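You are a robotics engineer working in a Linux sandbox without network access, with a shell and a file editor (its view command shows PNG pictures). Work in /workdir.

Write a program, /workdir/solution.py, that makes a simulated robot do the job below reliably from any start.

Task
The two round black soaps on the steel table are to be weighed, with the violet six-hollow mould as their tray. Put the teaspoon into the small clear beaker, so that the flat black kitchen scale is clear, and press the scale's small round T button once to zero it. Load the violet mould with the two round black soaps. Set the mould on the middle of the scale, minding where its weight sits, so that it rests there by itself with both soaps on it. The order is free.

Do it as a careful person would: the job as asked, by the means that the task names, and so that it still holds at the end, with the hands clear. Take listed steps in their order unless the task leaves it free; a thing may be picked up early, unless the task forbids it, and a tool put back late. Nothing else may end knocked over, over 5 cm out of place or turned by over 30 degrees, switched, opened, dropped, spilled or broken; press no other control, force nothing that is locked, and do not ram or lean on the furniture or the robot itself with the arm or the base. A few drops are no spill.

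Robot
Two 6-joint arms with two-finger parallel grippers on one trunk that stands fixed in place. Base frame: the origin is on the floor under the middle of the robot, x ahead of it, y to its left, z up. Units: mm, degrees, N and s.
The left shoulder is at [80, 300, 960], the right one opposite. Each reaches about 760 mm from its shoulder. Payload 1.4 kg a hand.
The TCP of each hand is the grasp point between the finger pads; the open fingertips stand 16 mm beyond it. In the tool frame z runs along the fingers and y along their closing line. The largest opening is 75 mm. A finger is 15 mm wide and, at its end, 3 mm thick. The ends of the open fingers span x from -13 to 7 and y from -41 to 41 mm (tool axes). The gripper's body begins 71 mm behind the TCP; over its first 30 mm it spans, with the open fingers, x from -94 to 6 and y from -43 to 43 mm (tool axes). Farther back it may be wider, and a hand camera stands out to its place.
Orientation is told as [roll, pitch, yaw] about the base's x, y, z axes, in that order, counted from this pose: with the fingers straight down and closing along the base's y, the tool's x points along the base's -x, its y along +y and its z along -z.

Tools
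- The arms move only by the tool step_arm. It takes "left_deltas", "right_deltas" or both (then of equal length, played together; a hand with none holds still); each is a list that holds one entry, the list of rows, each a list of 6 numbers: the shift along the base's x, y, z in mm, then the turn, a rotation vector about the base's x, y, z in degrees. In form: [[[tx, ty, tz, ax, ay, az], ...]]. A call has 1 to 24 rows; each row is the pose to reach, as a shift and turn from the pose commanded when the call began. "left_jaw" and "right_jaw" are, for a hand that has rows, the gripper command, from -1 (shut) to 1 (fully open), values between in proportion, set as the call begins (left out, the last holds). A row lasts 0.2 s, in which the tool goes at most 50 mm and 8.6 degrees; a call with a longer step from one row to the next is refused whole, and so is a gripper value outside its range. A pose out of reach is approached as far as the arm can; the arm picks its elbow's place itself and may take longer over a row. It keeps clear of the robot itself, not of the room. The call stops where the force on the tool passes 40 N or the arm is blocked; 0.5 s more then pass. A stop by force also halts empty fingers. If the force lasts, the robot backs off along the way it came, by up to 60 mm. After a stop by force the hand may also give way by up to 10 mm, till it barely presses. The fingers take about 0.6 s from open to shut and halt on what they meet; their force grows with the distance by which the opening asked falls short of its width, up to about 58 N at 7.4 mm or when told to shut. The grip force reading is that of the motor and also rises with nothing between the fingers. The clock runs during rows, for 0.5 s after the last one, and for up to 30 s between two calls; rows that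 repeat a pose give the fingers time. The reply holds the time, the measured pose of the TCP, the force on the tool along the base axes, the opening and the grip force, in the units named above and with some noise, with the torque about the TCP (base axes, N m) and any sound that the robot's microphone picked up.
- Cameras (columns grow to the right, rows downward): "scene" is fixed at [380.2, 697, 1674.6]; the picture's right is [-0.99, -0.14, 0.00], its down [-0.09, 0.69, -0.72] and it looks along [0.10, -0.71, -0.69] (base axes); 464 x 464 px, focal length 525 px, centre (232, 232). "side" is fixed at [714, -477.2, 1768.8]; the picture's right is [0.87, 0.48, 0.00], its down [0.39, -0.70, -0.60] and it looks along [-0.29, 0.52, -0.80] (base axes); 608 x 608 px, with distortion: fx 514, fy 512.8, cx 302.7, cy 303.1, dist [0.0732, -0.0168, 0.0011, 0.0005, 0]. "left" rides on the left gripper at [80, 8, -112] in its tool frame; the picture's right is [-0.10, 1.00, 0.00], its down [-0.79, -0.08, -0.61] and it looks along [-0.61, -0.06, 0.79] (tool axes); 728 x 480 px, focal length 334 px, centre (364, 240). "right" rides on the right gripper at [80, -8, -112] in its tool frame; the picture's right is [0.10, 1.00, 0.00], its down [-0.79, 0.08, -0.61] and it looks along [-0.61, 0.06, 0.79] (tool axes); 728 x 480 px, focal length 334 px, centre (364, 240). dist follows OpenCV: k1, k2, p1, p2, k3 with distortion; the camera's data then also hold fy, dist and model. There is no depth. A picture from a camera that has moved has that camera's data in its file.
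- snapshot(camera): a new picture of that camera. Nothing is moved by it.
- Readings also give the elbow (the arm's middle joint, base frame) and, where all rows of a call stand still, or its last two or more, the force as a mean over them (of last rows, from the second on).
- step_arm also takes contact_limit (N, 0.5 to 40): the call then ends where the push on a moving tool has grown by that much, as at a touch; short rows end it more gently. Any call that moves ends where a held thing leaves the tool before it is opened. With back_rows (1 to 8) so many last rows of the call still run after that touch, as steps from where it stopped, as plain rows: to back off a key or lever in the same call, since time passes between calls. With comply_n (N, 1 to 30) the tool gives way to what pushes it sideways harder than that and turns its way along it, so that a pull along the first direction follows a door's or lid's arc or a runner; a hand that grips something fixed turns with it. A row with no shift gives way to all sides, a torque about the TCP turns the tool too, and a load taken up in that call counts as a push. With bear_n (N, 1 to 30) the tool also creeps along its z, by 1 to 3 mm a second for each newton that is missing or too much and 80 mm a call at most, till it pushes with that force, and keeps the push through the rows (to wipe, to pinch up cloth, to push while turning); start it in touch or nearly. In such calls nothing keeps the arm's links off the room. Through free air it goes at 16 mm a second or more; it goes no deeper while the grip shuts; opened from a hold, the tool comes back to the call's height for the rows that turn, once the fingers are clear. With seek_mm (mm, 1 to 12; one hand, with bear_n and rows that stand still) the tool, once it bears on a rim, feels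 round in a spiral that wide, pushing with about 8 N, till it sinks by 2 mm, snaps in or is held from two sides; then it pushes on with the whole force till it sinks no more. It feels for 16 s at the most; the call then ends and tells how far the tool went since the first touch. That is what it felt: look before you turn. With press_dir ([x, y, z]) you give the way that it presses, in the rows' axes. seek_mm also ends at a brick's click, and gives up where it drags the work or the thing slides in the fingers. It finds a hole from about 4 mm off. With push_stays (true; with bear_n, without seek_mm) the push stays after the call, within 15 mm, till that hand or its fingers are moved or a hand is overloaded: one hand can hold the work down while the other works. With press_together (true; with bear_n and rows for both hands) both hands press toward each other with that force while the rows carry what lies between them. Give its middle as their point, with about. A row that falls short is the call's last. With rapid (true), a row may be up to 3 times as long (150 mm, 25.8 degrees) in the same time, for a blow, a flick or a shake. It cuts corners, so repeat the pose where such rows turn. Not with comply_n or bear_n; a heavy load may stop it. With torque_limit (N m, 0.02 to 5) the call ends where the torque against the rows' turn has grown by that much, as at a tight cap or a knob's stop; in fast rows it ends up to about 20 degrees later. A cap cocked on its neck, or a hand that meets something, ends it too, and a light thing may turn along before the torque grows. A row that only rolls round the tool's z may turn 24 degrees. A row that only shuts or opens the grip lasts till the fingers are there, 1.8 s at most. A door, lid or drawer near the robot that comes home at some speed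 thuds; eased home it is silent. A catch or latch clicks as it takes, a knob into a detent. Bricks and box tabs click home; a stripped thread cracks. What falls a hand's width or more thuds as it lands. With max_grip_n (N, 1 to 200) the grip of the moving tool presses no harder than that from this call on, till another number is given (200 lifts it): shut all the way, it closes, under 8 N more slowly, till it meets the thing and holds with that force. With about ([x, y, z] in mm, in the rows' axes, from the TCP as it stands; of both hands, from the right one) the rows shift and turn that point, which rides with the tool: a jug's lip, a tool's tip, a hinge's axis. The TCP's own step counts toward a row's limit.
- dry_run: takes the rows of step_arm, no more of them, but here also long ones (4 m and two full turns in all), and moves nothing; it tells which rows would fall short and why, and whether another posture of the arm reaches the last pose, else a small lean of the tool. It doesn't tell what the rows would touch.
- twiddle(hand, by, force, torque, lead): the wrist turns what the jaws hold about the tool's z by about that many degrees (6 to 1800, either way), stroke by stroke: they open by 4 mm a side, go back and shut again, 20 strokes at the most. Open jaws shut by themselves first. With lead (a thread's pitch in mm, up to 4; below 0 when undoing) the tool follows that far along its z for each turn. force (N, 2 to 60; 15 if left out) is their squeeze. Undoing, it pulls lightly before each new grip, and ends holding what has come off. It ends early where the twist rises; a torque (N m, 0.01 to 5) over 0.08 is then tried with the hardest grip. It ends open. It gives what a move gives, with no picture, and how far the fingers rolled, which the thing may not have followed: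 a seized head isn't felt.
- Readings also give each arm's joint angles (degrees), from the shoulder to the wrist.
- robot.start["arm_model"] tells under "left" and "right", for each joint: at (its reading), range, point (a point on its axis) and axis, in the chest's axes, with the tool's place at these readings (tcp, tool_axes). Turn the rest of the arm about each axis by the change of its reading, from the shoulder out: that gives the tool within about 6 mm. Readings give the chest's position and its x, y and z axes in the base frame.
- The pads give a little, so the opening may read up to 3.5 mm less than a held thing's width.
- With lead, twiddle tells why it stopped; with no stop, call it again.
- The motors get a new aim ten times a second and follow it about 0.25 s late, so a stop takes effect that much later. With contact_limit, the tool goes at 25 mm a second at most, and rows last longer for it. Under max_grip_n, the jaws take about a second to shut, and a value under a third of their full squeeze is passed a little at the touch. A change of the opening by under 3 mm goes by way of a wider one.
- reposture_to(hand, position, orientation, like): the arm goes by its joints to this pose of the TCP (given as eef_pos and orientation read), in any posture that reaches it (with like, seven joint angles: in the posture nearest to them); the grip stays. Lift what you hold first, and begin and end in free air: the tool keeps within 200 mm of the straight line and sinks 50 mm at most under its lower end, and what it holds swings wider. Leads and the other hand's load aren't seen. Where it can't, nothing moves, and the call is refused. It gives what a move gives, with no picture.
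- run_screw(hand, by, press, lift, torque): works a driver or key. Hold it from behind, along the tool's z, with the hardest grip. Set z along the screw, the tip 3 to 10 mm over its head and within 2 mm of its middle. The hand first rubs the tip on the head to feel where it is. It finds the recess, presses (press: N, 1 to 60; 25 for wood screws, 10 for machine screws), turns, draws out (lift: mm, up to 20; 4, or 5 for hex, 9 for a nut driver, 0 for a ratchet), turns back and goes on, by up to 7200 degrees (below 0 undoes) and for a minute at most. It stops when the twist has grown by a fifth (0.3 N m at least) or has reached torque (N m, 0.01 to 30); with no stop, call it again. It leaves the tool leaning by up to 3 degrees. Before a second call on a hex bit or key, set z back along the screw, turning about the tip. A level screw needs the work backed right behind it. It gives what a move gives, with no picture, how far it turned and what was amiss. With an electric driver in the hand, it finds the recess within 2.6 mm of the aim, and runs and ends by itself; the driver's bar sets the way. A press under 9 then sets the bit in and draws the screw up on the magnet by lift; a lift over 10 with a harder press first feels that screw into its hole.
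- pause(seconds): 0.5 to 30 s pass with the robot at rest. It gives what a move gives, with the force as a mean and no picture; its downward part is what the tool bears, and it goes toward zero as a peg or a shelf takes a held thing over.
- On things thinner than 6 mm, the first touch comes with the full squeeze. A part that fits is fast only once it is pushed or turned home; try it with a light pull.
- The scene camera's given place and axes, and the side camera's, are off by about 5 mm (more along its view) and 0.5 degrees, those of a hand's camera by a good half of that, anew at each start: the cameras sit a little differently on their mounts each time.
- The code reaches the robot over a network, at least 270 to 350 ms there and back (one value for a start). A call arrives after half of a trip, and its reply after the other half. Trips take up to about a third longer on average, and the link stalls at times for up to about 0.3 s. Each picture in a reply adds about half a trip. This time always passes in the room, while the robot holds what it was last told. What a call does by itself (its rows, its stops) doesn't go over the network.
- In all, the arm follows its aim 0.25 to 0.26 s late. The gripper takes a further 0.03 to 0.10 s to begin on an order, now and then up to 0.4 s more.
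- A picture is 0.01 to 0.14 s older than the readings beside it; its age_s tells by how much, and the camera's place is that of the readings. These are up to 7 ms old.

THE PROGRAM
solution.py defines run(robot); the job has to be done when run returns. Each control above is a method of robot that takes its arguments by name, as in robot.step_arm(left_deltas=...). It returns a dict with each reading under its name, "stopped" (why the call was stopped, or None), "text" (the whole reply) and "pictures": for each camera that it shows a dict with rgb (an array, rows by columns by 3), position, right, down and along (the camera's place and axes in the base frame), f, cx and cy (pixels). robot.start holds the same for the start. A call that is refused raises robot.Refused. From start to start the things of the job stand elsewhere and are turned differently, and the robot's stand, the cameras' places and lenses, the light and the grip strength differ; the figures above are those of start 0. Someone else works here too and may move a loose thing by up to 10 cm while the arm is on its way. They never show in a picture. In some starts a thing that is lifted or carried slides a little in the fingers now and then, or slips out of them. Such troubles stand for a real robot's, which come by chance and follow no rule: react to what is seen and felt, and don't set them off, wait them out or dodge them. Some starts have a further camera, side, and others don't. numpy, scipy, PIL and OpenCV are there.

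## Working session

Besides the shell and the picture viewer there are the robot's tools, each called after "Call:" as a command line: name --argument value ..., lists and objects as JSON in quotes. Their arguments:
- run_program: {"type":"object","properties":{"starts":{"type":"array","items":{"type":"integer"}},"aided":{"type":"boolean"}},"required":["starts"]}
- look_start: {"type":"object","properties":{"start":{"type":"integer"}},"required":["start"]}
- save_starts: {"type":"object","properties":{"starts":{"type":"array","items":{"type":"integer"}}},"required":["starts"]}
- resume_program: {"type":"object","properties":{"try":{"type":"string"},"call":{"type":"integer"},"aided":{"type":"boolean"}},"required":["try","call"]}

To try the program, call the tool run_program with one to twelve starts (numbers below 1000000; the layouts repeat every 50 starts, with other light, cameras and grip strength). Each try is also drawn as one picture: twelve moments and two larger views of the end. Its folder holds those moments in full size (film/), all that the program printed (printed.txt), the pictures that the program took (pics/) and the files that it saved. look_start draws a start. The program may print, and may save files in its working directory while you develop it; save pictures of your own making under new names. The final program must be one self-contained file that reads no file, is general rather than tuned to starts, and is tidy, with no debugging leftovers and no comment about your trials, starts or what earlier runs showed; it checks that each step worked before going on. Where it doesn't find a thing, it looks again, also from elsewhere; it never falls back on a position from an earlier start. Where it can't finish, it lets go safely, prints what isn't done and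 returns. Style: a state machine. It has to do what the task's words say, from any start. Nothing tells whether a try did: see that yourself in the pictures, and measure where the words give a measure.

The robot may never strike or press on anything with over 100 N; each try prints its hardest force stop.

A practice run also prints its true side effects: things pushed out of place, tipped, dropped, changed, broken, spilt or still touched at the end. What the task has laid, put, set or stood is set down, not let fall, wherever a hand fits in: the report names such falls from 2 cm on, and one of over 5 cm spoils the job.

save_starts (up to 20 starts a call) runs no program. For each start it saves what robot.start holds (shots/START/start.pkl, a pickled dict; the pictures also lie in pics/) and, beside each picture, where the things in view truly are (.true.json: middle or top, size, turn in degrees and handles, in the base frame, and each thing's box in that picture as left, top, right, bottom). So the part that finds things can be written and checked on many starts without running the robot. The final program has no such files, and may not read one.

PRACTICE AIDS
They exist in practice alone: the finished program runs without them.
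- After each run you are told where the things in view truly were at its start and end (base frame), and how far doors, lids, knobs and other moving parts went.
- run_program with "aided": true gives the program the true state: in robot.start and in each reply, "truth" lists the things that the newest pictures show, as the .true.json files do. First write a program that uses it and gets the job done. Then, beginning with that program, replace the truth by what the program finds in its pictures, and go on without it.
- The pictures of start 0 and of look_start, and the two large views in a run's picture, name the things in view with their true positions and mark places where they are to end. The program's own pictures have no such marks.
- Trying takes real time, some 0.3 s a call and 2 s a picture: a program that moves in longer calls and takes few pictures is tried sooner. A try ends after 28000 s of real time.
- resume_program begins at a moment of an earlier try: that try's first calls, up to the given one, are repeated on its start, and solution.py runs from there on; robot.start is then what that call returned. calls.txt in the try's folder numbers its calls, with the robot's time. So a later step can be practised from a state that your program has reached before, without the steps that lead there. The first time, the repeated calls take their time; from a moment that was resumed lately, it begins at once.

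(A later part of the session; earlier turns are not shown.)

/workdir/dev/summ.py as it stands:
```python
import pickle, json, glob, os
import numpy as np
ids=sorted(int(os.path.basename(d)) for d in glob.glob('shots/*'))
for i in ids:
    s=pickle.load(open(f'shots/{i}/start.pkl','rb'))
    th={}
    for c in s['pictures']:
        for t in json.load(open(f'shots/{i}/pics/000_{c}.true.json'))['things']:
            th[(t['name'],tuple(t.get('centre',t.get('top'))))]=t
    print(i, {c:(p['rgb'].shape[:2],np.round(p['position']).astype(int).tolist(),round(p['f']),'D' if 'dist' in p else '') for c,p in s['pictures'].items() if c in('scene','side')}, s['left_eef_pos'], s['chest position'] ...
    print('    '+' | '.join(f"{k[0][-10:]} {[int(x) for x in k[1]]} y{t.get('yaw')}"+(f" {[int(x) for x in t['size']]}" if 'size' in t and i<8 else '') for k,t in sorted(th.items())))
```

```bash
cd /workdir; cat src/b_view.py; cat dev/exp_head.py; cat dev/e1.py; cat dev/mk.sh
```

```text
# ---------------------------------------------------------------- pictures

FINGER_OUTER = np.array([[7.1, 19.6, -44.5], [7.1, 13.3, -29.5], [7.1, 6.9, -14.5], [7.1, 5.0, -4.5],
                         [7.1, 3.3, 5.5], [7.1, 2.0, 12.5]])
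FINGER_INNER = np.array([[-32.0, 0, -21.5], [-24.4, 0, -9.5], [-18.1, 0, 0.5], [-11.0, 0, 8.5], [-6.5, 0, 13.5]])
FINGER_REST = np.array([[7.1, 0, 16], [-6, 0, 16], [7.1, 0, -60], [7.1, 27, -58], [-60, 0, -40]])


def finger_points(points, width, side):
    return (points + [0, width / 2, 0]) * [1, side, 1]


class Edges:
    """Points on a thing's edges. Across each, a feature of the picture falls along the normal
    (a step) or peaks (a ridge)."""

    def __init__(self, points, tangents, normals, feature, ridge=False, weight=1.0):
        self.points, self.tangents, self.normals = points, unit(tangents), normals
        self.feature, self.ridge, self.weight = feature, ridge, weight

    @classmethod
    def chain(cls, corners, normal, feature, step=4.0, **options):
        """Along a polyline; without a normal, the feature falls to the right of a level line."""
        corners = np.asarray(corners, float)
        along = np.r_[0, np.cumsum(np.linalg.norm(np.diff(corners, axis=0), axis=1))]
        count = max(int(along[-1] / step), 2)
        at = (np.arange(count) + 0.5) * along[-1] / count
        place = lambda s: np.stack([np.interp(s, along, corners[:, k]) for k in range(3)], 1)
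        tangents = unit(place(at + step / 4) - place(at - step / 4))
        normals = np.cross(tangents, Z) if normal is None else np.tile(normal, (count, 1))
        return cls(place(at), tangents, normals, feature, **options)

    def only(self, chosen):
        return Edges(self.points[chosen], self.tangents[chosen], self.normals[chosen],
                     self.feature, self.ridge, self.weight)


def ring(centre, radius, first=0.0, last=360.0):
    a = np.radians(np.linspace(first, last, 97))
    return np.asarray(centre, float) + radius * np.stack([np.cos(a), np.sin(a), 0 * a], 1)


def rounded_box(centre, half_x, half_y, radius):
    corners = [ring(np.add(centre, [sx * (half_x - radius), sy * (half_y - radius), 0]), radius, 90 * k, 90 * k + 90)
               for k, (sx, sy) in enumerate(((1, 1), (-1, 1), (-1, -1), (1, -1)))]
    return np.vstack(corners + [corners[0][:1]])


class View:
    """A picture with its camera, whose true pose is a function of the belief."""

    def __init__(self, name, picture, belief, arm=None):
        self.name, self.belief, self.arm = name, belief, arm
        self.rgb = np.asarray(picture["rgb"])[..., :3].astype(np.float32)
        left, _, right = np.linalg.svd(np.array([picture[k] for k in ("right", "down", "along")], float).T)
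        self.given = pose(picture["position"], left @ right)
        self.focal = np.array([picture["f"], picture.get("fy", picture["f"])], float)
        self.centre = np.array([picture["cx"], picture["cy"]], float) - 0.5
        self.distortion = picture.get("dist")
        self.features = {}
        self.free = np.ones(self.rgb.shape[:2], np.uint8)
        if arm is None:
            self.errors = [name]
            if name not in belief.part:
                belief.set(name, 0, [5, 5, 10, 0.5, 0.5, 0.5])
        else:
            if not hasattr(arm, "mount"):
                arm.mount = inverse(arm.reading) @ self.given
            self.q = arm.chain.joints(self.given @ inverse(arm.mount))
            self.width = arm.width
            self.errors = arm.errors + [name + " mount"]

    def on_hand(self, x=None):
        return nudged(self.arm.mount, self.belief.get(self.name + " mount", x))

    def camera(self, x=None):
        if self.arm is None:
            return self.given @ nudged(np.eye(4), self.belief.get(self.name, x))
        return self.arm.true_pose(self.q, x) @ self.on_hand(x)

    def project(self, points, camera=None):
        camera = self.camera() if camera is None else camera
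        d = (points - camera[:3, 3]) @ camera[:3, :3]
        uv = np.where(d[..., 2:] > 5, d[..., :2] / np.maximum(d[..., 2:], 5), 9.0)
        if self.distortion is not None:
            k1, k2, p1, p2, k3 = self.distortion
            u, v = uv[..., 0], uv[..., 1]
            r = np.minimum(u * u + v * v, 1.5)
            gain = 1 + r * (k1 + r * (k2 + r * k3))
            uv = np.stack([u * gain + 2 * p1 * u * v + p2 * (r + 2 * u * u),
                           v * gain + 2 * p2 * u * v + p1 * (r + 2 * v * v)], -1)
        return uv * self.focal + self.centre

    def hide(self, pixels, border=5):
        hull = cv2.convexHull(np.clip(pixels, -3000, 3000).astype(np.int32))
        cv2.fillConvexPoly(self.free, hull, 0)
        cv2.polylines(self.free, [hull], True, 0, 2 * border)

    def hide_fingers(self):
        for side in (-1, 1):
            points = finger_points(np.vstack([FINGER_OUTER, FINGER_INNER, FINGER_REST]), self.width, side)
            self.hide(self.project(points, self.on_hand()))
        rail = np.array([[x, y, -45] for x in (-92, -120) for y in (-80, 80)] + [[7, -75, -60], [7, 75, -60]])
        self.free[int(self.project(rail, self.on_hand())[:, 1].min()):] = 0

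    def sees(self, pixels):
        return self.sample(self.free, pixels, 0) > 0.99

    @staticmethod
    def sample(image, pixels, outside=np.nan):
        return map_coordinates(image, [pixels[..., 1], pixels[..., 0]], np.float32, 1, cval=outside)

    def feature(self, name):
        """A number for each pixel, scaled so that a clear edge steps by about 1. 'dark' is 'light' negated."""
        if name not in self.features:
            r, g, b = cv2.split(cv2.GaussianBlur(self.rgb, (0, 0), 0.8))
            self.features[name] = {
                "violet": lambda: (np.minimum(r, b) - 0.7 * g) / 40,
                "light": lambda: np.log((r + g + b) / 3 + 25),
                "dark": lambda: -np.log((r + g + b) / 3 + 25),
                "green": lambda: (g - (r + b) / 2) / 16,
            }[name]()
        return self.features[name]

    def across(self, edges, camera):
        """Where the edge points show, and the edges' normals there."""
        at = self.project(edges.points, camera)
        tangent = unit(self.project(edges.points + 0.3 * edges.tangents, camera) - at)
        normal = tangent[:, ::-1] * [1, -1]
        outward = self.project(edges.points + 0.3 * edges.normals, camera) - at
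        return at, normal * np.where((outward * normal).sum(1) < 0, -1, 1)[:, None]

    def measure(self, edges, camera, reach):
        """For each edge point: its slope over the camera's twist, the offset to the picture's edge, its strength."""
        at, normal = self.across(edges, camera)
        s = np.arange(-reach - 3, reach + 3.01, 0.5)
        pixels = at[:, None] + s[:, None] * normal[:, None]
        profile = np.where(self.sees(pixels), self.sample(self.feature(edges.feature), pixels), np.nan)
        if edges.ridge:
            response = profile[:, 6:-6] - np.maximum(profile[:, :-12], profile[:, 12:])
        else:
            response = profile[:, 4:-8] - profile[:, 8:-4]
        s = s[6:-6]
        visible = np.isfinite(response[:, len(s) // 2])
        response = np.nan_to_num(response)
        k = np.clip((np.sqrt(np.maximum(response, 0)) * np.exp(-0.4 * (s / reach) ** 2)).argmax(1), 1, len(s) - 2)
        a, b, c = (response[np.arange(len(k)), k + j] for j in (-1, 0, 1))
        offset = s[k] + 0.5 * np.clip(0.5 * (a - c) / np.minimum(a - 2 * b + c, -1e-6), -1, 1)
        ray = edges.points - camera[:3, 3]
        d = ray @ camera[:3, :3]
        depth = np.maximum(d[:, 2:], 5)
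        pull = normal * self.focal / depth
        pull = np.c_[pull, -(pull * d[:, :2] / depth).sum(1)] @ camera[:3, :3].T
        return -np.c_[pull, np.radians(np.cross(ray, pull))], offset, np.where(visible, b, np.nan)

    def shift_to_match(self, outline, camera, reach=72):
        """Coarse search for a camera that is off by some degrees. Gives the twist to try first."""
        best, fields = (-np.inf, None), {}
        for name in {edges.feature for edges in outline}:
            smooth = cv2.GaussianBlur(self.feature(name), (0, 0), 3)
            slopes = np.stack([cv2.Sobel(smooth, cv2.CV_32F, 1, 0), cv2.Sobel(smooth, cv2.CV_32F, 0, 1)]) / 8
            slopes *= self.free / (np.hypot(*slopes) + 0.04)
            fields[name] = np.pad(slopes, ((0, 0), (reach, reach), (reach, reach)))
        for roll in (-6, -3, 0, 3, 6):
            for ahead in (-12, 0, 12):
                twist = np.r_[camera[:3, 2] * ahead, camera[:3, 2] * roll]
                score, spots = np.zeros((reach + 1, reach + 1), np.float32), []
                for edges in outline:
                    at, normal = self.across(edges, nudged(camera, twist))
                    inside = ((at > 0) & (at < np.array(self.free.shape[::-1]) - 1)).all(1)
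                    spots.append(at[inside])
                    for (u, v), n in zip(at[inside].astype(int), normal[inside] * edges.weight):
                        patch = fields[edges.feature][:, v:v + 2 * reach + 1:2, u:u + 2 * reach + 1:2]
                        score -= n[0] * patch[0] + n[1] * patch[1]
                if score.max() > best[0] and score.max() > 0:
                    shift = 2.0 * np.array(np.unravel_index(score.argmax(), score.shape))[::-1] - reach
                    was = np.vstack(spots).mean(0)
                    rays = unit(np.c_[(np.array([was + shift, was]) - self.centre) / self.focal, [1, 1]])
                    best = score.max(), twist + np.r_[0, 0, 0, camera[:3, :3] @ np.degrees(np.cross(*rays))]
        return best[1]

    def fit(self, outline, relative, names, coarse=False, reach=None, needed=0.6, fewest=25):
        """Match an outline to the picture and, if enough of it is there, let the belief learn from it.

        relative(x) is the camera's pose in the outline's frame. Gives the share of edge points found."""
        camera = relative(self.belief.x)
        H = self.belief.slope(relative, names)
        spread = H @ self.belief.P @ H.T + np.diag(np.square([0.25, 0.25, 0.25, 0.04, 0.04, 0.04]))
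        twist = self.shift_to_match(outline, camera) if coarse else np.zeros(6)
        if twist is None:
            return 0.0
        reach = reach or (16 if self.arm else 7)
        for width in np.geomspace(reach, 2, 8).round():
            parts = [self.measure(edges, nudged(camera, twist), width) for edges in outline]
            J, offset, strength = (np.concatenate(column) for column in zip(*parts))
            seen = np.isfinite(strength)
            trust = np.clip(np.nan_to_num(strength) / 0.1 - 0.4, 0, 1)
            trust *= np.concatenate([np.full(len(e.points), e.weight) for e in outline])
            weights = trust
            for _ in range(5):
                information = (J.T * weights) @ J / max(width / 2, 1.2) ** 2
                pull = (J.T * weights) @ offset / max(width / 2, 1.2) ** 2
                change = np.linalg.solve(information + inverse(spread), pull - inverse(spread) @ twist)
                miss = offset - J @ change
                weights = trust / (1 + (miss / max(width / 3, 0.8)) ** 2) ** 2
            twist = twist_between(camera, nudged(nudged(camera, twist), change))
        found = (np.abs(miss) < 1.3) & (np.nan_to_num(strength) > 0.07)
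        share = found.sum() / max(seen.sum(), 1) if found.sum() >= fewest else 0.0
        self.surprise = float(twist @ inverse(spread) @ twist)
        self.last = (outline, nudged(camera, twist), found, seen, miss)
        if share >= needed and self.surprise < 60:
            self.belief.update(H, spread, twist, information)
            return share
        return 0.0

    def fit_fingers(self):
        outline = [Edges.chain(finger_points(points, self.width, side), np.array([0, side * way, 0]), "dark", 2.0)
                   for side in (-1, 1) for points, way in ((FINGER_OUTER, 1), (FINGER_INNER, -1))]
        return self.fit(outline, self.on_hand, [self.name + " mount"], reach=25)

    def fit_thing(self, name, outline, **options):
        return self.fit(outline, lambda x: inverse(place_of(self.belief, name, x)) @ self.camera(x),
                        self.errors + [name, "table"], **options)


def place_of(belief, name, x=None):
    """A thing's frame: its origin is under its middle, on what it stands on."""
    px, py, height, yaw = belief.get(name, x)
    return pose([px, py, belief.get("table", x)[0] + height], spin(2, yaw))

import pickle
np.set_printoptions(precision=1,suppress=True,linewidth=170)
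HOLLOWS=[(x,y) for x in(-40.5,40.5) for y in(-79,0,79)]
MOULD=[Edges.chain(rounded_box([0,0,30],86,125.5,12),None,'violet',5)]+[Edges.chain(ring([x,y,30],33)[::-1],None,'violet',5) for x,y in HOLLOWS]
class X_:
    def __init__(s,robot):
        s.robot=robot; s.b=Belief(); s.arm={h:Arm(robot,s.b,h) for h in HANDS}; s.truth={}
        for t in robot.start['truth']: s.truth.setdefault(t['name'].split()[-1],[]).append(t)
        s.b.set('table',900,[.01]); m=s.truth['mould'][0]; s.b.set('mould',[*m['centre'][:2],0,m['yaw']],[.01]*4)
        for h in HANDS: print('fingers',View(h,robot.start['pictures'][h],s.b,s.arm[h]).fit_fingers(), s.b.get(h+' mount'))
    def look(s,h,coarse=False,fit=True):
        r=s.robot.snapshot(camera=h); s.last=r
        if h not in HANDS or not fit: return r
        v=View(h,r['pictures'][h],s.b,s.arm[h]); v.hide_fingers(); T=s.arm[h].true_pose()
        sh=v.fit_thing('mould',MOULD,coarse=coarse); print('look',h,round(sh,2),round(v.surprise,1),'moved',twist_between(T,s.arm[h].true_pose()),'err',twist_between(s.arm[h].reading,s.arm[h].true_pose()))
        return r
    def go(s,h,p,R,speed=30,**kw):
        a=s.arm[h]; path=a.line_to(pose(p,R),speed); m=a.chain.margin(path).min()
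        st=a.follow(path,**kw); s.rep(h,p,f'm{m:.0f} {st or ""}')
    def rep(s,h,p=None,t=''):
        a=s.arm[h]; T=a.true_pose(); print(a.reply['t'],h,T[:3,3],'' if p is None else T[:3,3]-p,'F',a.force,'w',a.width,a.reply[h+'_grasp_force'],t,[l for l in a.reply['text'].split('\n') if 'sound' in l or 'reach' in l or 'heard' in l] or '')
    def things(s,*names):
        print('  truth',[(t['name'].split()[-1],t.get('centre'),t.get('yaw'),t.get('tilt')) for t in s.last['truth'] if t['name'].split()[-1] in names])
    def rise(s):
        for h in HANDS:
            a=s.arm[h]; s.go(h,a.reading[:3,3]+[0,0,135],hand_turn(0,12))
def run(robot):
    s=X_(robot); s.rise(); h='right'; a=s.arm[h]
    s.go(h,[420,-140,1050],hand_turn(20,22)); s.look(h,True)
    for cs,ch,az0,az,tl in (([480,-280,0],[479.5,-159,0],3,15,22),([600,-280,0],[560.5,-1,0],2,28,36)):
        R=hand_turn(az0,tl); c=np.array(cs)
        s.go(h,c+[0,0,985],R); s.look(h); print(a.settle(pose(c+[0,0,950],R))); s.look(h)
        s.go(h,c+[0,0,929],R,speed=10); s.look(h)
        a.set_jaw(0,max_grip_n=25); s.rep(h); s.look(h); s.things('soap')
        s.go(h,c+[0,0,985],R,speed=15); s.look(h); s.things('soap')
        R=hand_turn(az,tl); c=np.array(ch)
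        s.go(h,c+[0,0,980],R); s.look(h);  print(a.settle(pose(c+[0,0,966],R))); s.look(h); s.things('soap')
        for z in range(961,943,-4): s.go(h,c+[0,0,z],R,touching=True)
        s.look(h); s.things('soap','mould')
        a.set_jaw(75); s.rep(h); s.go(h,c+[-10,0,1000],R); s.look(h); s.things('soap','mould')
#!/bin/bash
cat src/a_core.py src/b_view.py dev/exp_head.py $1 > solution.py
```

```bash
cd /workdir; python dev/summ.py; cat dev/mont.py; ls runs/008_start0/pics runs/005_start0/pics; cat shots/0/pics/000_scene.true.json | head -c 3000
```

```text
0 {'scene': ((464, 464), [380, 697, 1675], 525, ''), 'side': ((608, 608), [714, -477, 1769], 514, 'D')} [306.8, 299.8, 885.2] [-0.1, -0.0, 960.0]
    chen scale [570, 150, 909] y-90.0 [170, 220, 18] |  scale pan [588, 150, 918] y-90.0 [146, 140] | are button [484, 95, 919] yNone | lab beaker [575, 327, 947] y-67.0 [75, 71, 95] | soap mould [520, -80, 915] y0.0 [172, 251, 30] | rcoal soap [480, -280, 912] y-90.0 [65, 65, 24] | rcoal soap [600, -280, 912] y-90.0 [65, 65, 24] | teaspoon [582, 136, 925] y50.0 [140, 29, 14]
1 {'scene': ((464, 464), [416, 763, 1729], 472, ''), 'side': ((608, 608), [739, -526, 1729], 481, 'D')} [304.2, 302.3, 885.5] [0.0, 0.1, 960.0]
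    chen scale [570, 150, 909] y-90.0 [170, 220, 18] |  scale pan [588, 150, 918] y-90.0 [146, 140] | are button [484, 95, 919] yNone | lab beaker [455, 442, 947] y13.0 [75, 71, 95] | soap mould [520, -80, 915] y0.0 [172, 251, 30] | rcoal soap [480, -280, 912] y-90.0 [65, 65, 24] | rcoal soap [600, -280, 912] y-90.0 [65, 65, 24] | teaspoon [622, 109, 925] y-156.0 [140, 29, 14]
2 {'scene': ((464, 464), [705, 659, 1686], 426, ''), 'side': ((608, 608), [696, -631, 1690], 488, 'D')} [302.8, 301.8, 891.2] [-0.1, -0.2, 960.1]
    chen scale [570, 100, 909] y-90.0 [170, 220, 18] |  scale pan [588, 100, 918] y-90.0 [146, 140] | are button [484, 45, 919] yNone | lab beaker [452, 356, 947] y-168.0 [75, 71, 95] | soap mould [520, -130, 915] y0.0 [172, 251, 30] | rcoal soap [480, -330, 912] y-90.0 [65, 65, 24] | rcoal soap [600, -330, 912] y-90.0 [65, 65, 24] | teaspoon [622, 128, 925] y119.0 [140, 29, 14]
3 {'scene': ((464, 464), [597, -567, 1818], 387, ''), 'side': ((608, 608), [1185, -125, 1588], 560, 'D')} [305.6, 302.7, 884.8] [0.1, 0.0, 959.9]
    chen scale [570, 50, 909] y-90.0 [170, 220, 18] |  scale pan [588, 50, 918] y-90.0 [146, 140] | are button [484, -5, 919] yNone | lab beaker [467, 223, 947] y-140.0 [75, 71, 95] | soap mould [520, -180, 915] y0.0 [172, 251, 30] | rcoal soap [480, -380, 912] y-90.0 [65, 65, 24] | rcoal soap [600, -380, 912] y-90.0 [65, 65, 24] | teaspoon [556, 98, 925] y-174.0 [140, 29, 14]
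4 {'scene': ((464, 464), [256, 627, 1697], 504, ''), 'side': ((608, 608), [891, -516, 1683], 525, 'D')} [306.6, 299.9, 886.0] [-0.1, 0.0, 959.9]
    chen scale [570, 100, 909] y-90.0 [170, 220, 18] |  scale pan [588, 100, 918] y-90.0 [146, 140] | are button [484, 45, 919] yNone | lab beaker [515, 307, 947] y-51.0 [75, 71, 95] | soap mould [520, -130, 915] y0.0 [172, 251, 30] | rcoal soap [480, -330, 912] y-90.0 [65, 65, 24] | rcoal soap [600, -330, 912] y-90.0 [65, 65, 24] | teaspoon [612, 74, 925] y12.0 [140, 29, 14]
5 {'scene': ((464, 464), [403, 878, 1563], 539, ''), 'side': ((608, 608), [977, 671, 1563], 528, 'D')} [302.6, 300.0, 885.3] [-0.0, -0.1, 959.9]
    chen scale [570, 150, 909] y-90.0 [170, 220, 18] |  scale pan [588, 150, 918] y-90.0 [146, 140] | are button [484, 95, 919] yNone | lab beaker [473, 423, 947] y-124.0 [75, 71, 95] | soap mould [520, -80, 915] y0.0 [172, 251, 30] | rcoal soap [480, -280, 912] y-90.0 [65, 65, 24] | rcoal soap [600, -280, 912] y-90.0 [65, 65, 24] | teaspoon [553, 180, 925] y-28.0 [140, 29, 14]
6 {'scene': ((464, 464), [381, -529, 1808], 425, ''), 'side': ((608, 608), [562, 668, 1628], 666, 'D')} [305.8, 301.5, 885.3] [0.0, 0.0, 960.0]
    chen scale [570, 100, 909] y-90.0 [170, 220, 18] |  scale pan [588, 100, 918] y-90.0 [146, 140] | are button [484, 45, 919] yNone | lab beaker [480, 271, 947] y31.0 [75, 71, 95] | soap mould [520, -130, 915] y0.0 [172, 251, 30] | rcoal soap [480, -330, 912] y-90.0 [65, 65, 24] | rcoal soap [600, -330, 912] y-90.0 [65, 65, 24] | teaspoon [616, 64, 925] y154.0 [140, 29, 14]
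7 {'scene': ((464, 464), [74, -594, 1642], 430, ''), 'side': ((608, 608), [583, 736, 1642], 644, 'D')} [303.9, 301.8, 884.5] [0.1, -0.1, 959.8]
    chen scale [570, 100, 909] y-90.0 [170, 220, 18] |  scale pan [588, 100, 918] y-90.0 [146, 140] | are button [484, 45, 919] yNone | lab beaker [523, 353, 947] y65.0 [75, 71, 95] | soap mould [520, -130, 915] y0.0 [172, 251, 30] | rcoal soap [480, -330, 912] y-90.0 [65, 65, 24] | rcoal soap [600, -330, 912] y-90.0 [65, 65, 24] | teaspoon [639, 108, 925] y-54.0 [140, 29, 14]
8 {'scene': ((464, 464), [279, -665, 1731], 426, ''), 'side': ((608, 608), [1116, 71, 1731], 454, 'D')} [306.7, 298.5, 885.1] [-0.1, 0.0, 960.0]
    chen scale [570, 50, 909] y-90.0 |  scale pan [588, 50, 918] y-90.0 | are button [484, -5, 919] yNone | lab beaker [575, 334, 947] y-14.0 | soap mould [520, -180, 915] y0.0 | rcoal soap [480, -380, 912] y-90.0 | rcoal soap [600, -380, 912] y-90.0 | teaspoon [598, 2, 925] y-9.0
9 {'scene': ((464, 464), [1063, 441, 1541], 425, ''), 'side': ((608, 608), [567, 778, 1541], 671, 'D')} [304.1, 300.5, 886.0] [-0.0, -0.1, 960.0]
    chen scale [520, 100, 909] y-90.0 |  scale pan [538, 100, 918] y-90.0 | are button [434, 45, 919] yNone | lab beaker [584, 333, 947] y-51.0 | soap mould [470, -130, 915] y0.0 | rcoal soap [430, -330, 912] y-90.0 | rcoal soap [550, -330, 912] y-90.0 | sh goggles [716, 491, 919] y-87.0 | teaspoon [502, 131, 925] y-158.0
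10 {'scene': ((464, 464), [1171, -314, 1615], 427, ''), 'side': ((608, 608), [828, 698, 1615], 617, 'D')} [399.8, 297.4, 886.6] [-0.0, -0.1, 960.0]
    chen scale [620, 100, 909] y-90.0 |  scale pan [638, 100, 918] y-90.0 | are button [534, 45, 919] yNone | lab beaker [612, 354, 947] y35.0 | soap mould [570, -130, 915] y0.0 | rcoal soap [530, -330, 912] y-90.0 | rcoal soap [650, -330, 912] y-90.0 | sh goggles [816, 491, 919] y-87.0 | teaspoon [596, 73, 925] y-169.0
11 {'scene': ((464, 464), [742, 684, 1552], 547, ''), 'side': ((608, 608), [1184, -1, 1552], 538, 'D')} [306.3, 297.8, 884.4] [0.1, 0.1, 960.0]
    chen scale [570, 150, 909] y-90.0 |  scale pan [588, 150, 918] y-90.0 | are button [484, 95, 919] yNone | lab beaker [555, 291, 947] y-10.0 | soap mould [520, -80, 915] y0.0 | rcoal soap [480, -280, 912] y-90.0 | rcoal soap [600, -280, 912] y-90.0 | teaspoon [600, 121, 925] y-3.0
12 {'scene': ((464, 464), [625, 612, 1800], 473, ''), 'side': ((608, 608), [498, -569, 1800], 485, 'D')} [307.3, 302.4, 885.5] [-0.0, -0.1, 959.9]
    chen scale [570, 100, 909] y-90.0 |  scale pan [588, 100, 918] y-90.0 | are button [484, 45, 919] yNone | lab beaker [553, 381, 947] y151.0 | soap mould [520, -130, 915] y0.0 | rcoal soap [480, -330, 912] y-90.0 | rcoal soap [600, -330, 912] y-90.0 | teaspoon [517, 135, 925] y-96.0
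13 {'scene': ((464, 464), [216, 532, 1839], 483, ''), 'side': ((608, 608), [1144, 399, 2086], 723, 'D')} [306.2, 302.6, 884.8] [-0.1, 0.0, 960.0]
    chen scale [570, 150, 909] y-90.0 |  scale pan [588, 150, 918] y-90.0 | are button [484, 95, 919] yNone | lab beaker [510, 389, 947] y78.0 | soap mould [520, -80, 915] y0.0 | rcoal soap [480, -280, 912] y-90.0 | rcoal soap [600, -280, 912] y-90.0 | teaspoon [531, 167, 925] y-133.0
14 {'scene': ((464, 464), [943, -296, 1757], 414, ''), 'side': ((608, 608), [582, 624, 1722], 612, 'D')} [307.7, 302.7, 884.6] [0.1, -0.0, 960.0]
    chen scale [570, 150, 909] y-90.0 |  scale pan [588, 150, 918] y-90.0 | are button [484, 95, 919] yNone | lab beaker [652, 312, 947] y-73.0 | soap mould [520, -80, 915] y0.0 | rcoal soap [480, -280, 912] y-90.0 | rcoal soap [600, -280, 912] y-90.0 | teaspoon [524, 178, 925] y-55.0
15 {'scene': ((464, 464), [930, -186, 1826], 418, ''), 'side': ((608, 608), [194, -688, 1616], 546, 'D')} [305.4, 302.3, 884.6] [0.0, 0.0, 960.1]
    chen scale [570, 100, 909] y-90.0 |  scale pan [588, 100, 918] y-90.0 | are button [484, 45, 919] yNone | lab beaker [595, 296, 947] y-57.0 | soap mould [520, -130, 915] y0.0 | rcoal soap [480, -330, 912] y-90.0 | rcoal soap [600, -330, 912] y-90.0 | teaspoon [508, 83, 925] y-56.0
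17 {'scene': ((464, 464), [186, -708, 1583], 450, ''), 'side': ((608, 608), [1140, 302, 1543], 524, 'D')} [307.4, 300.1, 885.1] [0.1, -0.0, 960.1]
    chen scale [570, 100, 909] y-90.0 |  scale pan [588, 100, 918] y-90.0 | are button [484, 45, 919] yNone | lab beaker [525, 290, 947] y-82.0 | soap mould [520, -130, 915] y0.0 | rcoal soap [480, -330, 912] y-90.0 | rcoal soap [600, -330, 912] y-90.0 | teaspoon [559, 127, 925] y-87.0
18 {'scene': ((464, 464), [1011, -191, 1777], 422, ''), 'side': ((608, 608), [107, -528, 1777], 569, 'D')} [305.5, 297.8, 884.9] [-0.1, -0.1, 960.0]
    chen scale [570, 50, 909] y-90.0 |  scale pan [588, 50, 918] y-90.0 | are button [484, -5, 919] yNone | lab beaker [602, 222, 947] y-34.0 | soap mould [520, -180, 915] y0.0 | rcoal soap [480, -380, 912] y-90.0 | rcoal soap [600, -380, 912] y-90.0 | teaspoon [509, 38, 925] y84.0
19 {'scene': ((464, 464), [1000, -396, 1709], 437, ''), 'side': ((608, 608), [650, 714, 1709], 599, 'D')} [307.2, 300.0, 884.8] [0.0, 0.1, 960.0]
    chen scale [570, 100, 909] y-90.0 |  scale pan [588, 100, 918] y-90.0 | are button [484, 45, 919] yNone | lab beaker [497, 397, 947] y-146.0 | soap mould [520, -130, 915] y0.0 | rcoal soap [480, -330, 912] y-90.0 | rcoal soap [600, -330, 912] y-90.0 | teaspoon [609, 124, 925] y-158.0
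20 {'scene': ((464, 464), [630, 686, 1636], 519, ''), 'side': ((608, 608), [800, -623, 1636], 525, 'D')} [306.5, 302.5, 884.9] [0.2, 0.0, 959.9]
    chen scale [570, 100, 909] y-90.0 |  scale pan [588, 100, 918] y-90.0 | are button [484, 45, 919] yNone | lab beaker [578, 315, 947] y-8.0 | soap mould [520, -130, 915] y0.0 | rcoal soap [480, -330, 912] y-90.0 | rcoal soap [600, -330, 912] y-90.0 | teaspoon [573, 127, 925] y-15.0
21 {'scene': ((464, 464), [1196, -264, 1533], 462, ''), 'side': ((608, 608), [539, -792, 1593], 537, 'D')} [303.4, 298.5, 890.6] [-0.0, 0.1, 960.0]
    chen scale [570, 50, 909] y-90.0 |  scale pan [588, 50, 918] y-90.0 | are button [484, -5, 919] yNone | lab beaker [556, 196, 947] y-71.0 | soap mould [520, -180, 915] y0.0 | rcoal soap [480, -380, 912] y-90.0 | rcoal soap [600, -380, 912] y-90.0 | teaspoon [592, 71, 925] y4.0
22 {'scene': ((464, 464), [597, 724, 1633], 536, ''), 'side': ((608, 608), [1022, -370, 1633], 576, 'D')} [308.8, 300.5, 884.8] [-0.0, -0.1, 960.0]
    chen scale [570, 150, 909] y-90.0 |  scale pan [588, 150, 918] y-90.0 | are button [484, 95, 919] yNone | lab beaker [536, 343, 947] y94.0 | soap mould [520, -80, 915] y0.0 | rcoal soap [480, -280, 912] y-90.0 | rcoal soap [600, -280, 912] y-90.0 | teaspoon [514, 190, 925] y-22.0
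23 {'scene': ((464, 464), [954, 484, 1712], 479, ''), 'side': ((608, 608), [903, -354, 1783], 541, 'D')} [397.6, 299.8, 884.6] [-0.0, -0.1, 959.8]
    chen scale [620, 150, 909] y-90.0 |  scale pan [638, 150, 918] y-90.0 | are button [534, 95, 919] yNone | lab beaker [688, 333, 947] y43.0 | soap mould [570, -80, 915] y0.0 | rcoal soap [530, -280, 912] y-90.0 | rcoal soap [650, -280, 912] y-90.0 | teaspoon [673, 145, 925] y-138.0
24 {'scene': ((464, 464), [895, -422, 1756], 422, ''), 'side': ((608, 608), [194, 587, 1756], 595, 'D')} [305.8, 300.3, 884.9] [0.2, -0.0, 960.0]
    chen scale [570, 100, 909] y-90.0 |  scale pan [588, 100, 918] y-90.0 | are button [484, 45, 919] yNone | lab beaker [604, 351, 947] y-91.0 | soap mould [520, -130, 915] y0.0 | rcoal soap [480, -330, 912] y-90.0 | rcoal soap [600, -330, 912] y-90.0 | teaspoon [522, 119, 925] y-48.0
25 {'scene': ((464, 464), [962, -284, 1774], 423, ''), 'side': ((608, 608), [164, -519, 1775], 522, 'D')} [308.7, 299.9, 885.5] [-0.2, -0.1, 960.1]
    chen scale [570, 100, 909] y-90.0 |  scale pan [588, 100, 918] y-90.0 | are button [484, 45, 919] yNone | lab beaker [612, 311, 947] y-159.0 | soap mould [520, -130, 915] y0.0 | rcoal soap [480, -330, 912] y-90.0 | rcoal soap [600, -330, 912] y-90.0 | teaspoon [580, 84, 925] y60.0
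26 {'scene': ((464, 464), [1051, 78, 1788], 407, ''), 'side': ((608, 608), [927, -626, 1634], 545, 'D')} [398.0, 299.7, 886.4] [-0.0, -0.0, 960.0]
    chen scale [620, 50, 909] y-90.0 |  scale pan [638, 50, 918] y-90.0 | are button [534, -5, 919] yNone | lab beaker [676, 227, 947] y130.0 | soap mould [570, -180, 915] y0.0 | rcoal soap [530, -380, 912] y-90.0 | rcoal soap [650, -380, 912] y-90.0 | sh goggles [816, 441, 919] y-87.0 | teaspoon [673, 32, 925] y46.0
27 {'scene': ((464, 464), [220, -710, 1588], 476, ''), 'side': ((608, 608), [969, -197, 1785], 573, 'D')} [306.5, 301.6, 884.4] [0.1, 0.0, 960.0]
    chen scale [570, 100, 909] y-90.0 |  scale pan [588, 100, 918] y-90.0 | are button [484, 45, 919] yNone | lab beaker [510, 270, 947] y71.0 | soap mould [520, -130, 915] y0.0 | rcoal soap [480, -330, 912] y-90.0 | rcoal soap [600, -330, 912] y-90.0 | teaspoon [626, 117, 925] y119.0
28 {'scene': ((464, 464), [1136, 41, 1623], 379, ''), 'side': ((608, 608), [657, 678, 1623], 624, 'D')} [306.3, 300.2, 885.4] [0.1, -0.0, 960.1]
    chen scale [520, 100, 909] y-90.0 |  scale pan [538, 100, 918] y-90.0 | are button [434, 45, 919] yNone | lab beaker [608, 314, 947] y141.0 | soap mould [470, -130, 915] y0.0 | rcoal soap [430, -330, 912] y-90.0 | rcoal soap [550, -330, 912] y-90.0 | sh goggles [716, 491, 919] y-87.0 | teaspoon [576, 123, 925] y165.0
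29 {'scene': ((464, 464), [1104, 174, 1617], 394, ''), 'side': ((608, 608), [331, -707, 1706], 527, 'D')} [305.7, 299.9, 884.4] [0.0, 0.1, 960.0]
    chen scale [520, 50, 909] y-90.0 |  scale pan [538, 50, 918] y-90.0 | are button [434, -5, 919] yNone | lab beaker [488, 279, 947] y45.0 | soap mould [470, -180, 915] y0.0 | rcoal soap [430, -380, 912] y-90.0 | rcoal soap [550, -380, 912] y-90.0 | sh goggles [716, 441, 919] y-87.0 | teaspoon [495, 49, 925] y53.0
30 {'scene': ((464, 464), [1084, -440, 1657], 453, ''), 'side': ((608, 608), [1086, 349, 1657], 475, 'D')} [305.6, 300.3, 885.5] [-0.0, 0.1, 959.9]
    chen scale [620, 50, 909] y-90.0 |  scale pan [638, 50, 918] y-90.0 | are button [534, -5, 919] yNone | lab beaker [528, 277, 947] y66.0 | soap mould [570, -180, 915] y0.0 | rcoal soap [530, -380, 912] y-90.0 | rcoal soap [650, -380, 912] y-90.0 | teaspoon [565, 44, 925] y90.0
31 {'scene': ((464, 464), [1065, -391, 1588], 448, ''), 'side': ((608, 608), [912, 698, 1588], 553, 'D')} [305.1, 302.3, 884.5] [0.0, -0.0, 960.0]
    chen scale [570, 150, 909] y-90.0 |  scale pan [588, 150, 918] y-90.0 | are button [484, 95, 919] yNone | lab beaker [514, 419, 947] y-70.0 | soap mould [520, -80, 915] y0.0 | rcoal soap [480, -280, 912] y-90.0 | rcoal soap [600, -280, 912] y-90.0 | teaspoon [589, 189, 925] y-159.0
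32 {'scene': ((464, 464), [866, 1062, 1750], 637, ''), 'side': ((608, 608), [1265, 87, 1569], 474, 'D')} [397.0, 299.5, 885.7] [-0.2, -0.1, 959.8]
    chen scale [620, 150, 909] y-90.0 |  scale pan [638, 150, 918] y-90.0 | are button [534, 95, 919] yNone | lab beaker [646, 381, 947] y-68.0 | soap mould [570, -80, 915] y0.0 | rcoal soap [530, -280, 912] y-90.0 | rcoal soap [650, -280, 912] y-90.0 | teaspoon [585, 182, 925] y-155.0
33 {'scene': ((464, 464), [320, 503, 1826], 473, ''), 'side': ((608, 608), [1024, -29, 1826], 498, 'D')} [397.7, 300.6, 884.9] [0.1, -0.1, 960.0]
    chen scale [620, 100, 909] y-90.0 |  scale pan [638, 100, 918] y-90.0 | are button [534, 45, 919] yNone | lab beaker [534, 327, 947] y-7.0 | soap mould [570, -130, 915] y0.0 | rcoal soap [530, -330, 912] y-90.0 | rcoal soap [650, -330, 912] y-90.0 | sh goggles [816, 491, 919] y-87.0 | teaspoon [627, 84, 925] y142.0
34 {'scene': ((464, 464), [1014, -407, 1648], 450, ''), 'side': ((608, 608), [575, 665, 1648], 632, 'D')} [302.6, 301.5, 890.2] [0.0, -0.1, 959.9]
    chen scale [570, 100, 909] y-90.0 |  scale pan [588, 100, 918] y-90.0 | are button [484, 45, 919] yNone | lab beaker [465, 277, 947] y145.0 | soap mould [520, -130, 915] y0.0 | rcoal soap [480, -330, 912] y-90.0 | rcoal soap [600, -330, 912] y-90.0 | teaspoon [561, 101, 925] y-101.0
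35 {'scene': ((464, 464), [1063, 208, 1672], 405, ''), 'side': ((608, 608), [475, 560, 1830], 607, 'D')} [298.8, 243.8, 884.8] [0.0, -0.1, 960.0]
    chen scale [520, 150, 909] y-90.0 |  scale pan [538, 150, 918] y-90.0 | are button [434, 95, 919] yNone | lab beaker [428, 364, 947] y16.0 | soap mould [470, -80, 915] y0.0 | rcoal soap [430, -280, 912] y-90.0 | rcoal soap [550, -280, 912] y-90.0 | teaspoon [528, 124, 925] y0.0
36 {'scene': ((464, 464), [875, -340, 1787], 431, ''), 'side': ((608, 608), [1215, 129, 2051], 734, 'D')} [302.2, 300.0, 890.7] [-0.0, 0.0, 960.0]
    chen scale [520, 100, 909] y-90.0 |  scale pan [538, 100, 918] y-90.0 | are button [434, 45, 919] yNone | lab beaker [437, 344, 947] y-27.0 | soap mould [470, -130, 915] y0.0 | rcoal soap [430, -330, 912] y-90.0 | rcoal soap [550, -330, 912] y-90.0 | sh goggles [716, 491, 919] y-87.0 | teaspoon [557, 144, 925] y158.0
37 {'scene': ((464, 464), [896, -628, 1555], 449, ''), 'side': ((608, 608), [571, 710, 1555], 699, 'D')} [306.3, 302.0, 885.3] [0.1, 0.2, 960.0]
    chen scale [570, 100, 909] y-90.0 |  scale pan [588, 100, 918] y-90.0 | are button [484, 45, 919] yNone | lab beaker [632, 272, 947] y-88.0 | soap mould [520, -130, 915] y0.0 | rcoal soap [480, -330, 912] y-90.0 | rcoal soap [600, -330, 912] y-90.0 | teaspoon [611, 130, 925] y168.0
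38 {'scene': ((464, 464), [764, 606, 1639], 443, ''), 'side': ((608, 608), [973, -288, 1755], 568, 'D')} [306.8, 299.9, 885.3] [0.0, 0.0, 960.0]
    chen scale [570, 100, 909] y-90.0 |  scale pan [588, 100, 918] y-90.0 | are button [484, 45, 919] yNone | lab beaker [491, 286, 947] y164.0 | soap mould [520, -130, 915] y0.0 | rcoal soap [480, -330, 912] y-90.0 | rcoal soap [600, -330, 912] y-90.0 | teaspoon [552, 87, 925] y-113.0
39 {'scene': ((464, 464), [1165, -342, 1536], 452, ''), 'side': ((608, 608), [517, 812, 1544], 696, 'D')} [303.4, 299.9, 885.4] [0.0, 0.0, 960.0]
    chen scale [570, 100, 909] y-90.0 |  scale pan [588, 100, 918] y-90.0 | are button [484, 45, 919] yNone | lab beaker [521, 355, 947] y-33.0 | soap mould [520, -130, 915] y0.0 | rcoal soap [480, -330, 912] y-90.0 | rcoal soap [600, -330, 912] y-90.0 | teaspoon [608, 86, 925] y-21.0
40 {'scene': ((464, 464), [1103, -560, 1909], 637, ''), 'side': ((608, 608), [117, 533, 1748], 577, 'D')} [306.2, 300.7, 884.4] [-0.1, 0.1, 960.1]
    chen scale [520, 150, 909] y-90.0 |  scale pan [538, 150, 918] y-90.0 | are button [434, 95, 919] yNone | lab beaker [531, 304, 947] y-73.0 | soap mould [470, -80, 915] y0.0 | rcoal soap [430, -280, 912] y-90.0 | rcoal soap [550, -280, 912] y-90.0 | teaspoon [506, 116, 925] y-10.0
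41 {'scene': ((464, 464), [607, -554, 1812], 388, ''), 'side': ((608, 608), [918, 172, 1814], 464, 'D')} [306.2, 297.9, 884.6] [0.0, 0.0, 960.1]
    chen scale [520, 50, 909] y-90.0 |  scale pan [538, 50, 918] y-90.0 | are button [434, -5, 919] yNone | lab beaker [565, 299, 947] y-91.0 | soap mould [470, -180, 915] y0.0 | rcoal soap [430, -380, 912] y-90.0 | rcoal soap [550, -380, 912] y-90.0 | sh goggles [716, 441, 919] y-87.0 | teaspoon [596, 32, 925] y-94.0
42 {'scene': ((464, 464), [1030, -414, 1634], 441, ''), 'side': ((608, 608), [129, 487, 1719], 569, 'D')} [306.4, 297.8, 884.9] [0.1, 0.1, 960.0]
    chen scale [570, 100, 909] y-90.0 |  scale pan [588, 100, 918] y-90.0 | are button [484, 45, 919] yNone | lab beaker [646, 261, 947] y151.0 | soap mould [520, -130, 915] y0.0 | rcoal soap [480, -330, 912] y-90.0 | rcoal soap [600, -330, 912] y-90.0 | teaspoon [584, 87, 925] y-84.0
43 {'scene': ((464, 464), [812, -704, 1553], 423, ''), 'side': ((608, 608), [1287, 23, 1553], 474, 'D')} [395.5, 298.4, 887.3] [0.2, 0.1, 959.9]
    chen scale [620, 100, 909] y-90.0 |  scale pan [638, 100, 918] y-90.0 | are button [534, 45, 919] yNone | lab beaker [630, 349, 947] y-78.0 | soap mould [570, -130, 915] y0.0 | rcoal soap [530, -330, 912] y-90.0 | rcoal soap [650, -330, 912] y-90.0 | sh goggles [816, 491, 919] y-87.0 | teaspoon [661, 78, 925] y2.0
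44 {'scene': ((464, 464), [915, 759, 1592], 461, ''), 'side': ((608, 608), [1162, -330, 1592], 532, 'D')} [398.6, 302.6, 885.3] [-0.1, -0.0, 960.0]
    chen scale [620, 150, 909] y-90.0 |  scale pan [638, 150, 918] y-90.0 | are button [534, 95, 919] yNone | lab beaker [586, 444, 947] y56.0 | soap mould [570, -80, 915] y0.0 | rcoal soap [530, -280, 912] y-90.0 | rcoal soap [650, -280, 912] y-90.0 | teaspoon [611, 154, 925] y-132.0
45 {'scene': ((464, 464), [804, 581, 1690], 486, ''), 'side': ((608, 608), [729, -694, 1614], 518, 'D')} [397.2, 300.6, 886.3] [-0.1, -0.0, 960.0]
    chen scale [620, 100, 909] y-90.0 |  scale pan [638, 100, 918] y-90.0 | are button [534, 45, 919] yNone | lab beaker [616, 305, 947] y9.0 | soap mould [570, -130, 915] y0.0 | rcoal soap [530, -330, 912] y-90.0 | rcoal soap [650, -330, 912] y-90.0 | sh goggles [816, 491, 919] y-87.0 | teaspoon [678, 110, 925] y-55.0
46 {'scene': ((464, 464), [129, -759, 2066], 603, ''), 'side': ((608, 608), [881, -475, 1799], 505, 'D')} [397.7, 300.9, 886.2] [0.1, 0.0, 960.1]
    chen scale [620, 50, 909] y-90.0 |  scale pan [638, 50, 918] y-90.0 | are button [534, -5, 919] yNone | lab beaker [664, 319, 947] y1.0 | soap mould [570, -180, 915] y0.0 | rcoal soap [530, -380, 912] y-90.0 | rcoal soap [650, -380, 912] y-90.0 | sh goggles [816, 441, 919] y-87.0 | teaspoon [573, 45, 925] y-34.0
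47 {'scene': ((464, 464), [840, -456, 1759], 418, ''), 'side': ((608, 608), [208, -502, 1802], 518, 'D')} [306.8, 300.6, 884.7] [-0.1, 0.1, 959.9]
    chen scale [570, 100, 909] y-90.0 |  scale pan [588, 100, 918] y-90.0 | are button [484, 45, 919] yNone | lab beaker [609, 299, 947] y87.0 | soap mould [520, -130, 915] y0.0 | rcoal soap [480, -330, 912] y-90.0 | rcoal soap [600, -330, 912] y-90.0 | teaspoon [577, 144, 925] y-10.0
48 {'scene': ((464, 464), [1061, 220, 1667], 399, ''), 'side': ((608, 608), [330, -782, 1530], 571, 'D')} [307.0, 298.5, 884.9] [-0.1, -0.1, 960.0]
    chen scale [520, 100, 909] y-90.0 |  scale pan [538, 100, 918] y-90.0 | are button [434, 45, 919] yNone | lab beaker [459, 334, 947] y-6.0 | soap mould [470, -130, 915] y0.0 | rcoal soap [430, -330, 912] y-90.0 | rcoal soap [550, -330, 912] y-90.0 | sh goggles [716, 491, 919] y-87.0 | teaspoon [521, 97, 925] y12.0
49 {'scene': ((464, 464), [968, 122, 1798], 411, ''), 'side': ((608, 608), [412, -610, 1798], 532, 'D')} [306.3, 297.9, 884.8] [-0.2, -0.1, 959.9]
    chen scale [570, 50, 909] y-90.0 |  scale pan [588, 50, 918] y-90.0 | are button [484, -5, 919] yNone | lab beaker [589, 212, 947] y-67.0 | soap mould [520, -180, 915] y0.0 | rcoal soap [480, -380, 912] y-90.0 | rcoal soap [600, -380, 912] y-90.0 | teaspoon [617, 72, 925] y-103.0
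import sys, cv2, numpy as np
def montage(files, out, cols, size=None):
    ims=[cv2.imread(f) if isinstance(f,str) else f for f in files]
    if size: ims=[cv2.resize(i,size,interpolation=cv2.INTER_AREA) for i in ims]
    h=max(i.shape[0] for i in ims); w=max(i.shape[1] for i in ims)
    rows=(len(ims)+cols-1)//cols
    M=np.zeros((rows*h,cols*w,3),np.uint8)
    for k,i in enumerate(ims): M[k//cols*h:k//cols*h+i.shape[0],k%cols*w:k%cols*w+i.shape[1]]=i
    cv2.imwrite(out,M)
if __name__=='__main__':
    montage(sys.argv[3:],sys.argv[1],int(sys.argv[2]))
runs/005_start0/pics:
000_left.json
000_left.png
000_right.json
000_right.png
000_scene.json
000_scene.png
000_side.json
000_side.png
003_left.json
003_left.png
004_right.json
004_right.png
007_left.json
007_left.png
008_right.json
008_right.png
010_left.json
010_left.png
011_right.json
011_right.png
014_left.json
014_left.png
015_right.json
015_right.png
017_left.json
017_left.png
018_right.json
018_right.png
023_right.json
023_right.png
025_right.json
025_right.png
026_side.json
026_side.png
031_right.json
031_right.png
034_right.json
034_right.png
037_right.json
037_right.png
039_side.json
039_side.png
040_scene.json
040_scene.png

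runs/008_start0/pics:
000_left.json
000_left.png
000_right.json
000_right.png
000_scene.json
000_scene.png
000_side.json
000_side.png
005_right.json
005_right.png
007_right.json
007_right.png
013_right.json
013_right.png
015_right.json
015_right.png
018_right.json
018_right.png
021_right.json
021_right.png
023_right.json
023_right.png
029_right.json
029_right.png
036_right.json
036_right.png
040_right.json
040_right.png
042_right.json
042_right.png
048_right.json
048_right.png
051_right.json
051_right.png
053_right.json
053_right.png
056_right.json
056_right.png
058_right.json
058_right.png
064_right.json
064_right.png
072_right.json
072_right.png
075_right.json
075_right.png
{"time_s": 0.0, "things": [{"name": "teaspoon", "centre": [582.0, 136.0, 925.0], "size": [140.0, 29.0, 14.0], "yaw": 50.0, "tilt": 0, "foot_top_z": [918.0, 932.0], "handles": [[570.0, 121.0, 925.0]], "box": [129, 286, 193, 327]}, {"name": "lab beaker", "centre": [575.0, 327.0, 947.0], "size": [75.0, 71.0, 95.0], "yaw": -67.0, "tilt": 0, "foot_top_z": [900.0, 995.0], "box": [107, 357, 161, 430]}, {"name": "kitchen scale tare button", "centre": [484.0, 95.0, 919.0], "handles": [[484.0, 95.0, 921.0]], "moves": "slides", "axis": [0.0, 0.0, -1.0], "now": -0.0, "shut_open": [0.0, 2.0], "box": [215, 292, 224, 300]}, {"name": "round charcoal soap", "centre": [480.0, -280.0, 912.0], "size": [65.0, 65.0, 24.0], "yaw": -90.0, "tilt": 0, "foot_top_z": [900.0, 924.0], "box": [232, 163, 259, 187]}, {"name": "left violet soap mould", "centre": [520.0, -80.0, 915.0], "size": [172.0, 251.0, 30.0], "yaw": 0.0, "tilt": 0, "foot_top_z": [900.0, 930.0], "box": [162, 184, 262, 276]}, {"name": "round charcoal soap", "centre": [600.0, -280.0, 912.0], "size": [65.0, 65.0, 24.0], "yaw": -90.0, "tilt": 0, "foot_top_z": [900.0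, 924.0], "box": [182, 159, 210, 183]}, {"name": "kitchen scale pan", "top": [588.0, 150.0, 918.0], "size": [146.0, 140.0], "yaw": -90.0}, {"name": "kitchen scale", "centre": [570.0, 150.0, 909.0], "size": [170.0, 220.0, 18.0], "yaw": -90.0, "tilt": 0, "foot_top_z": [900.0, 918.0], "box": [96, 274, 233, 363]}]}
```

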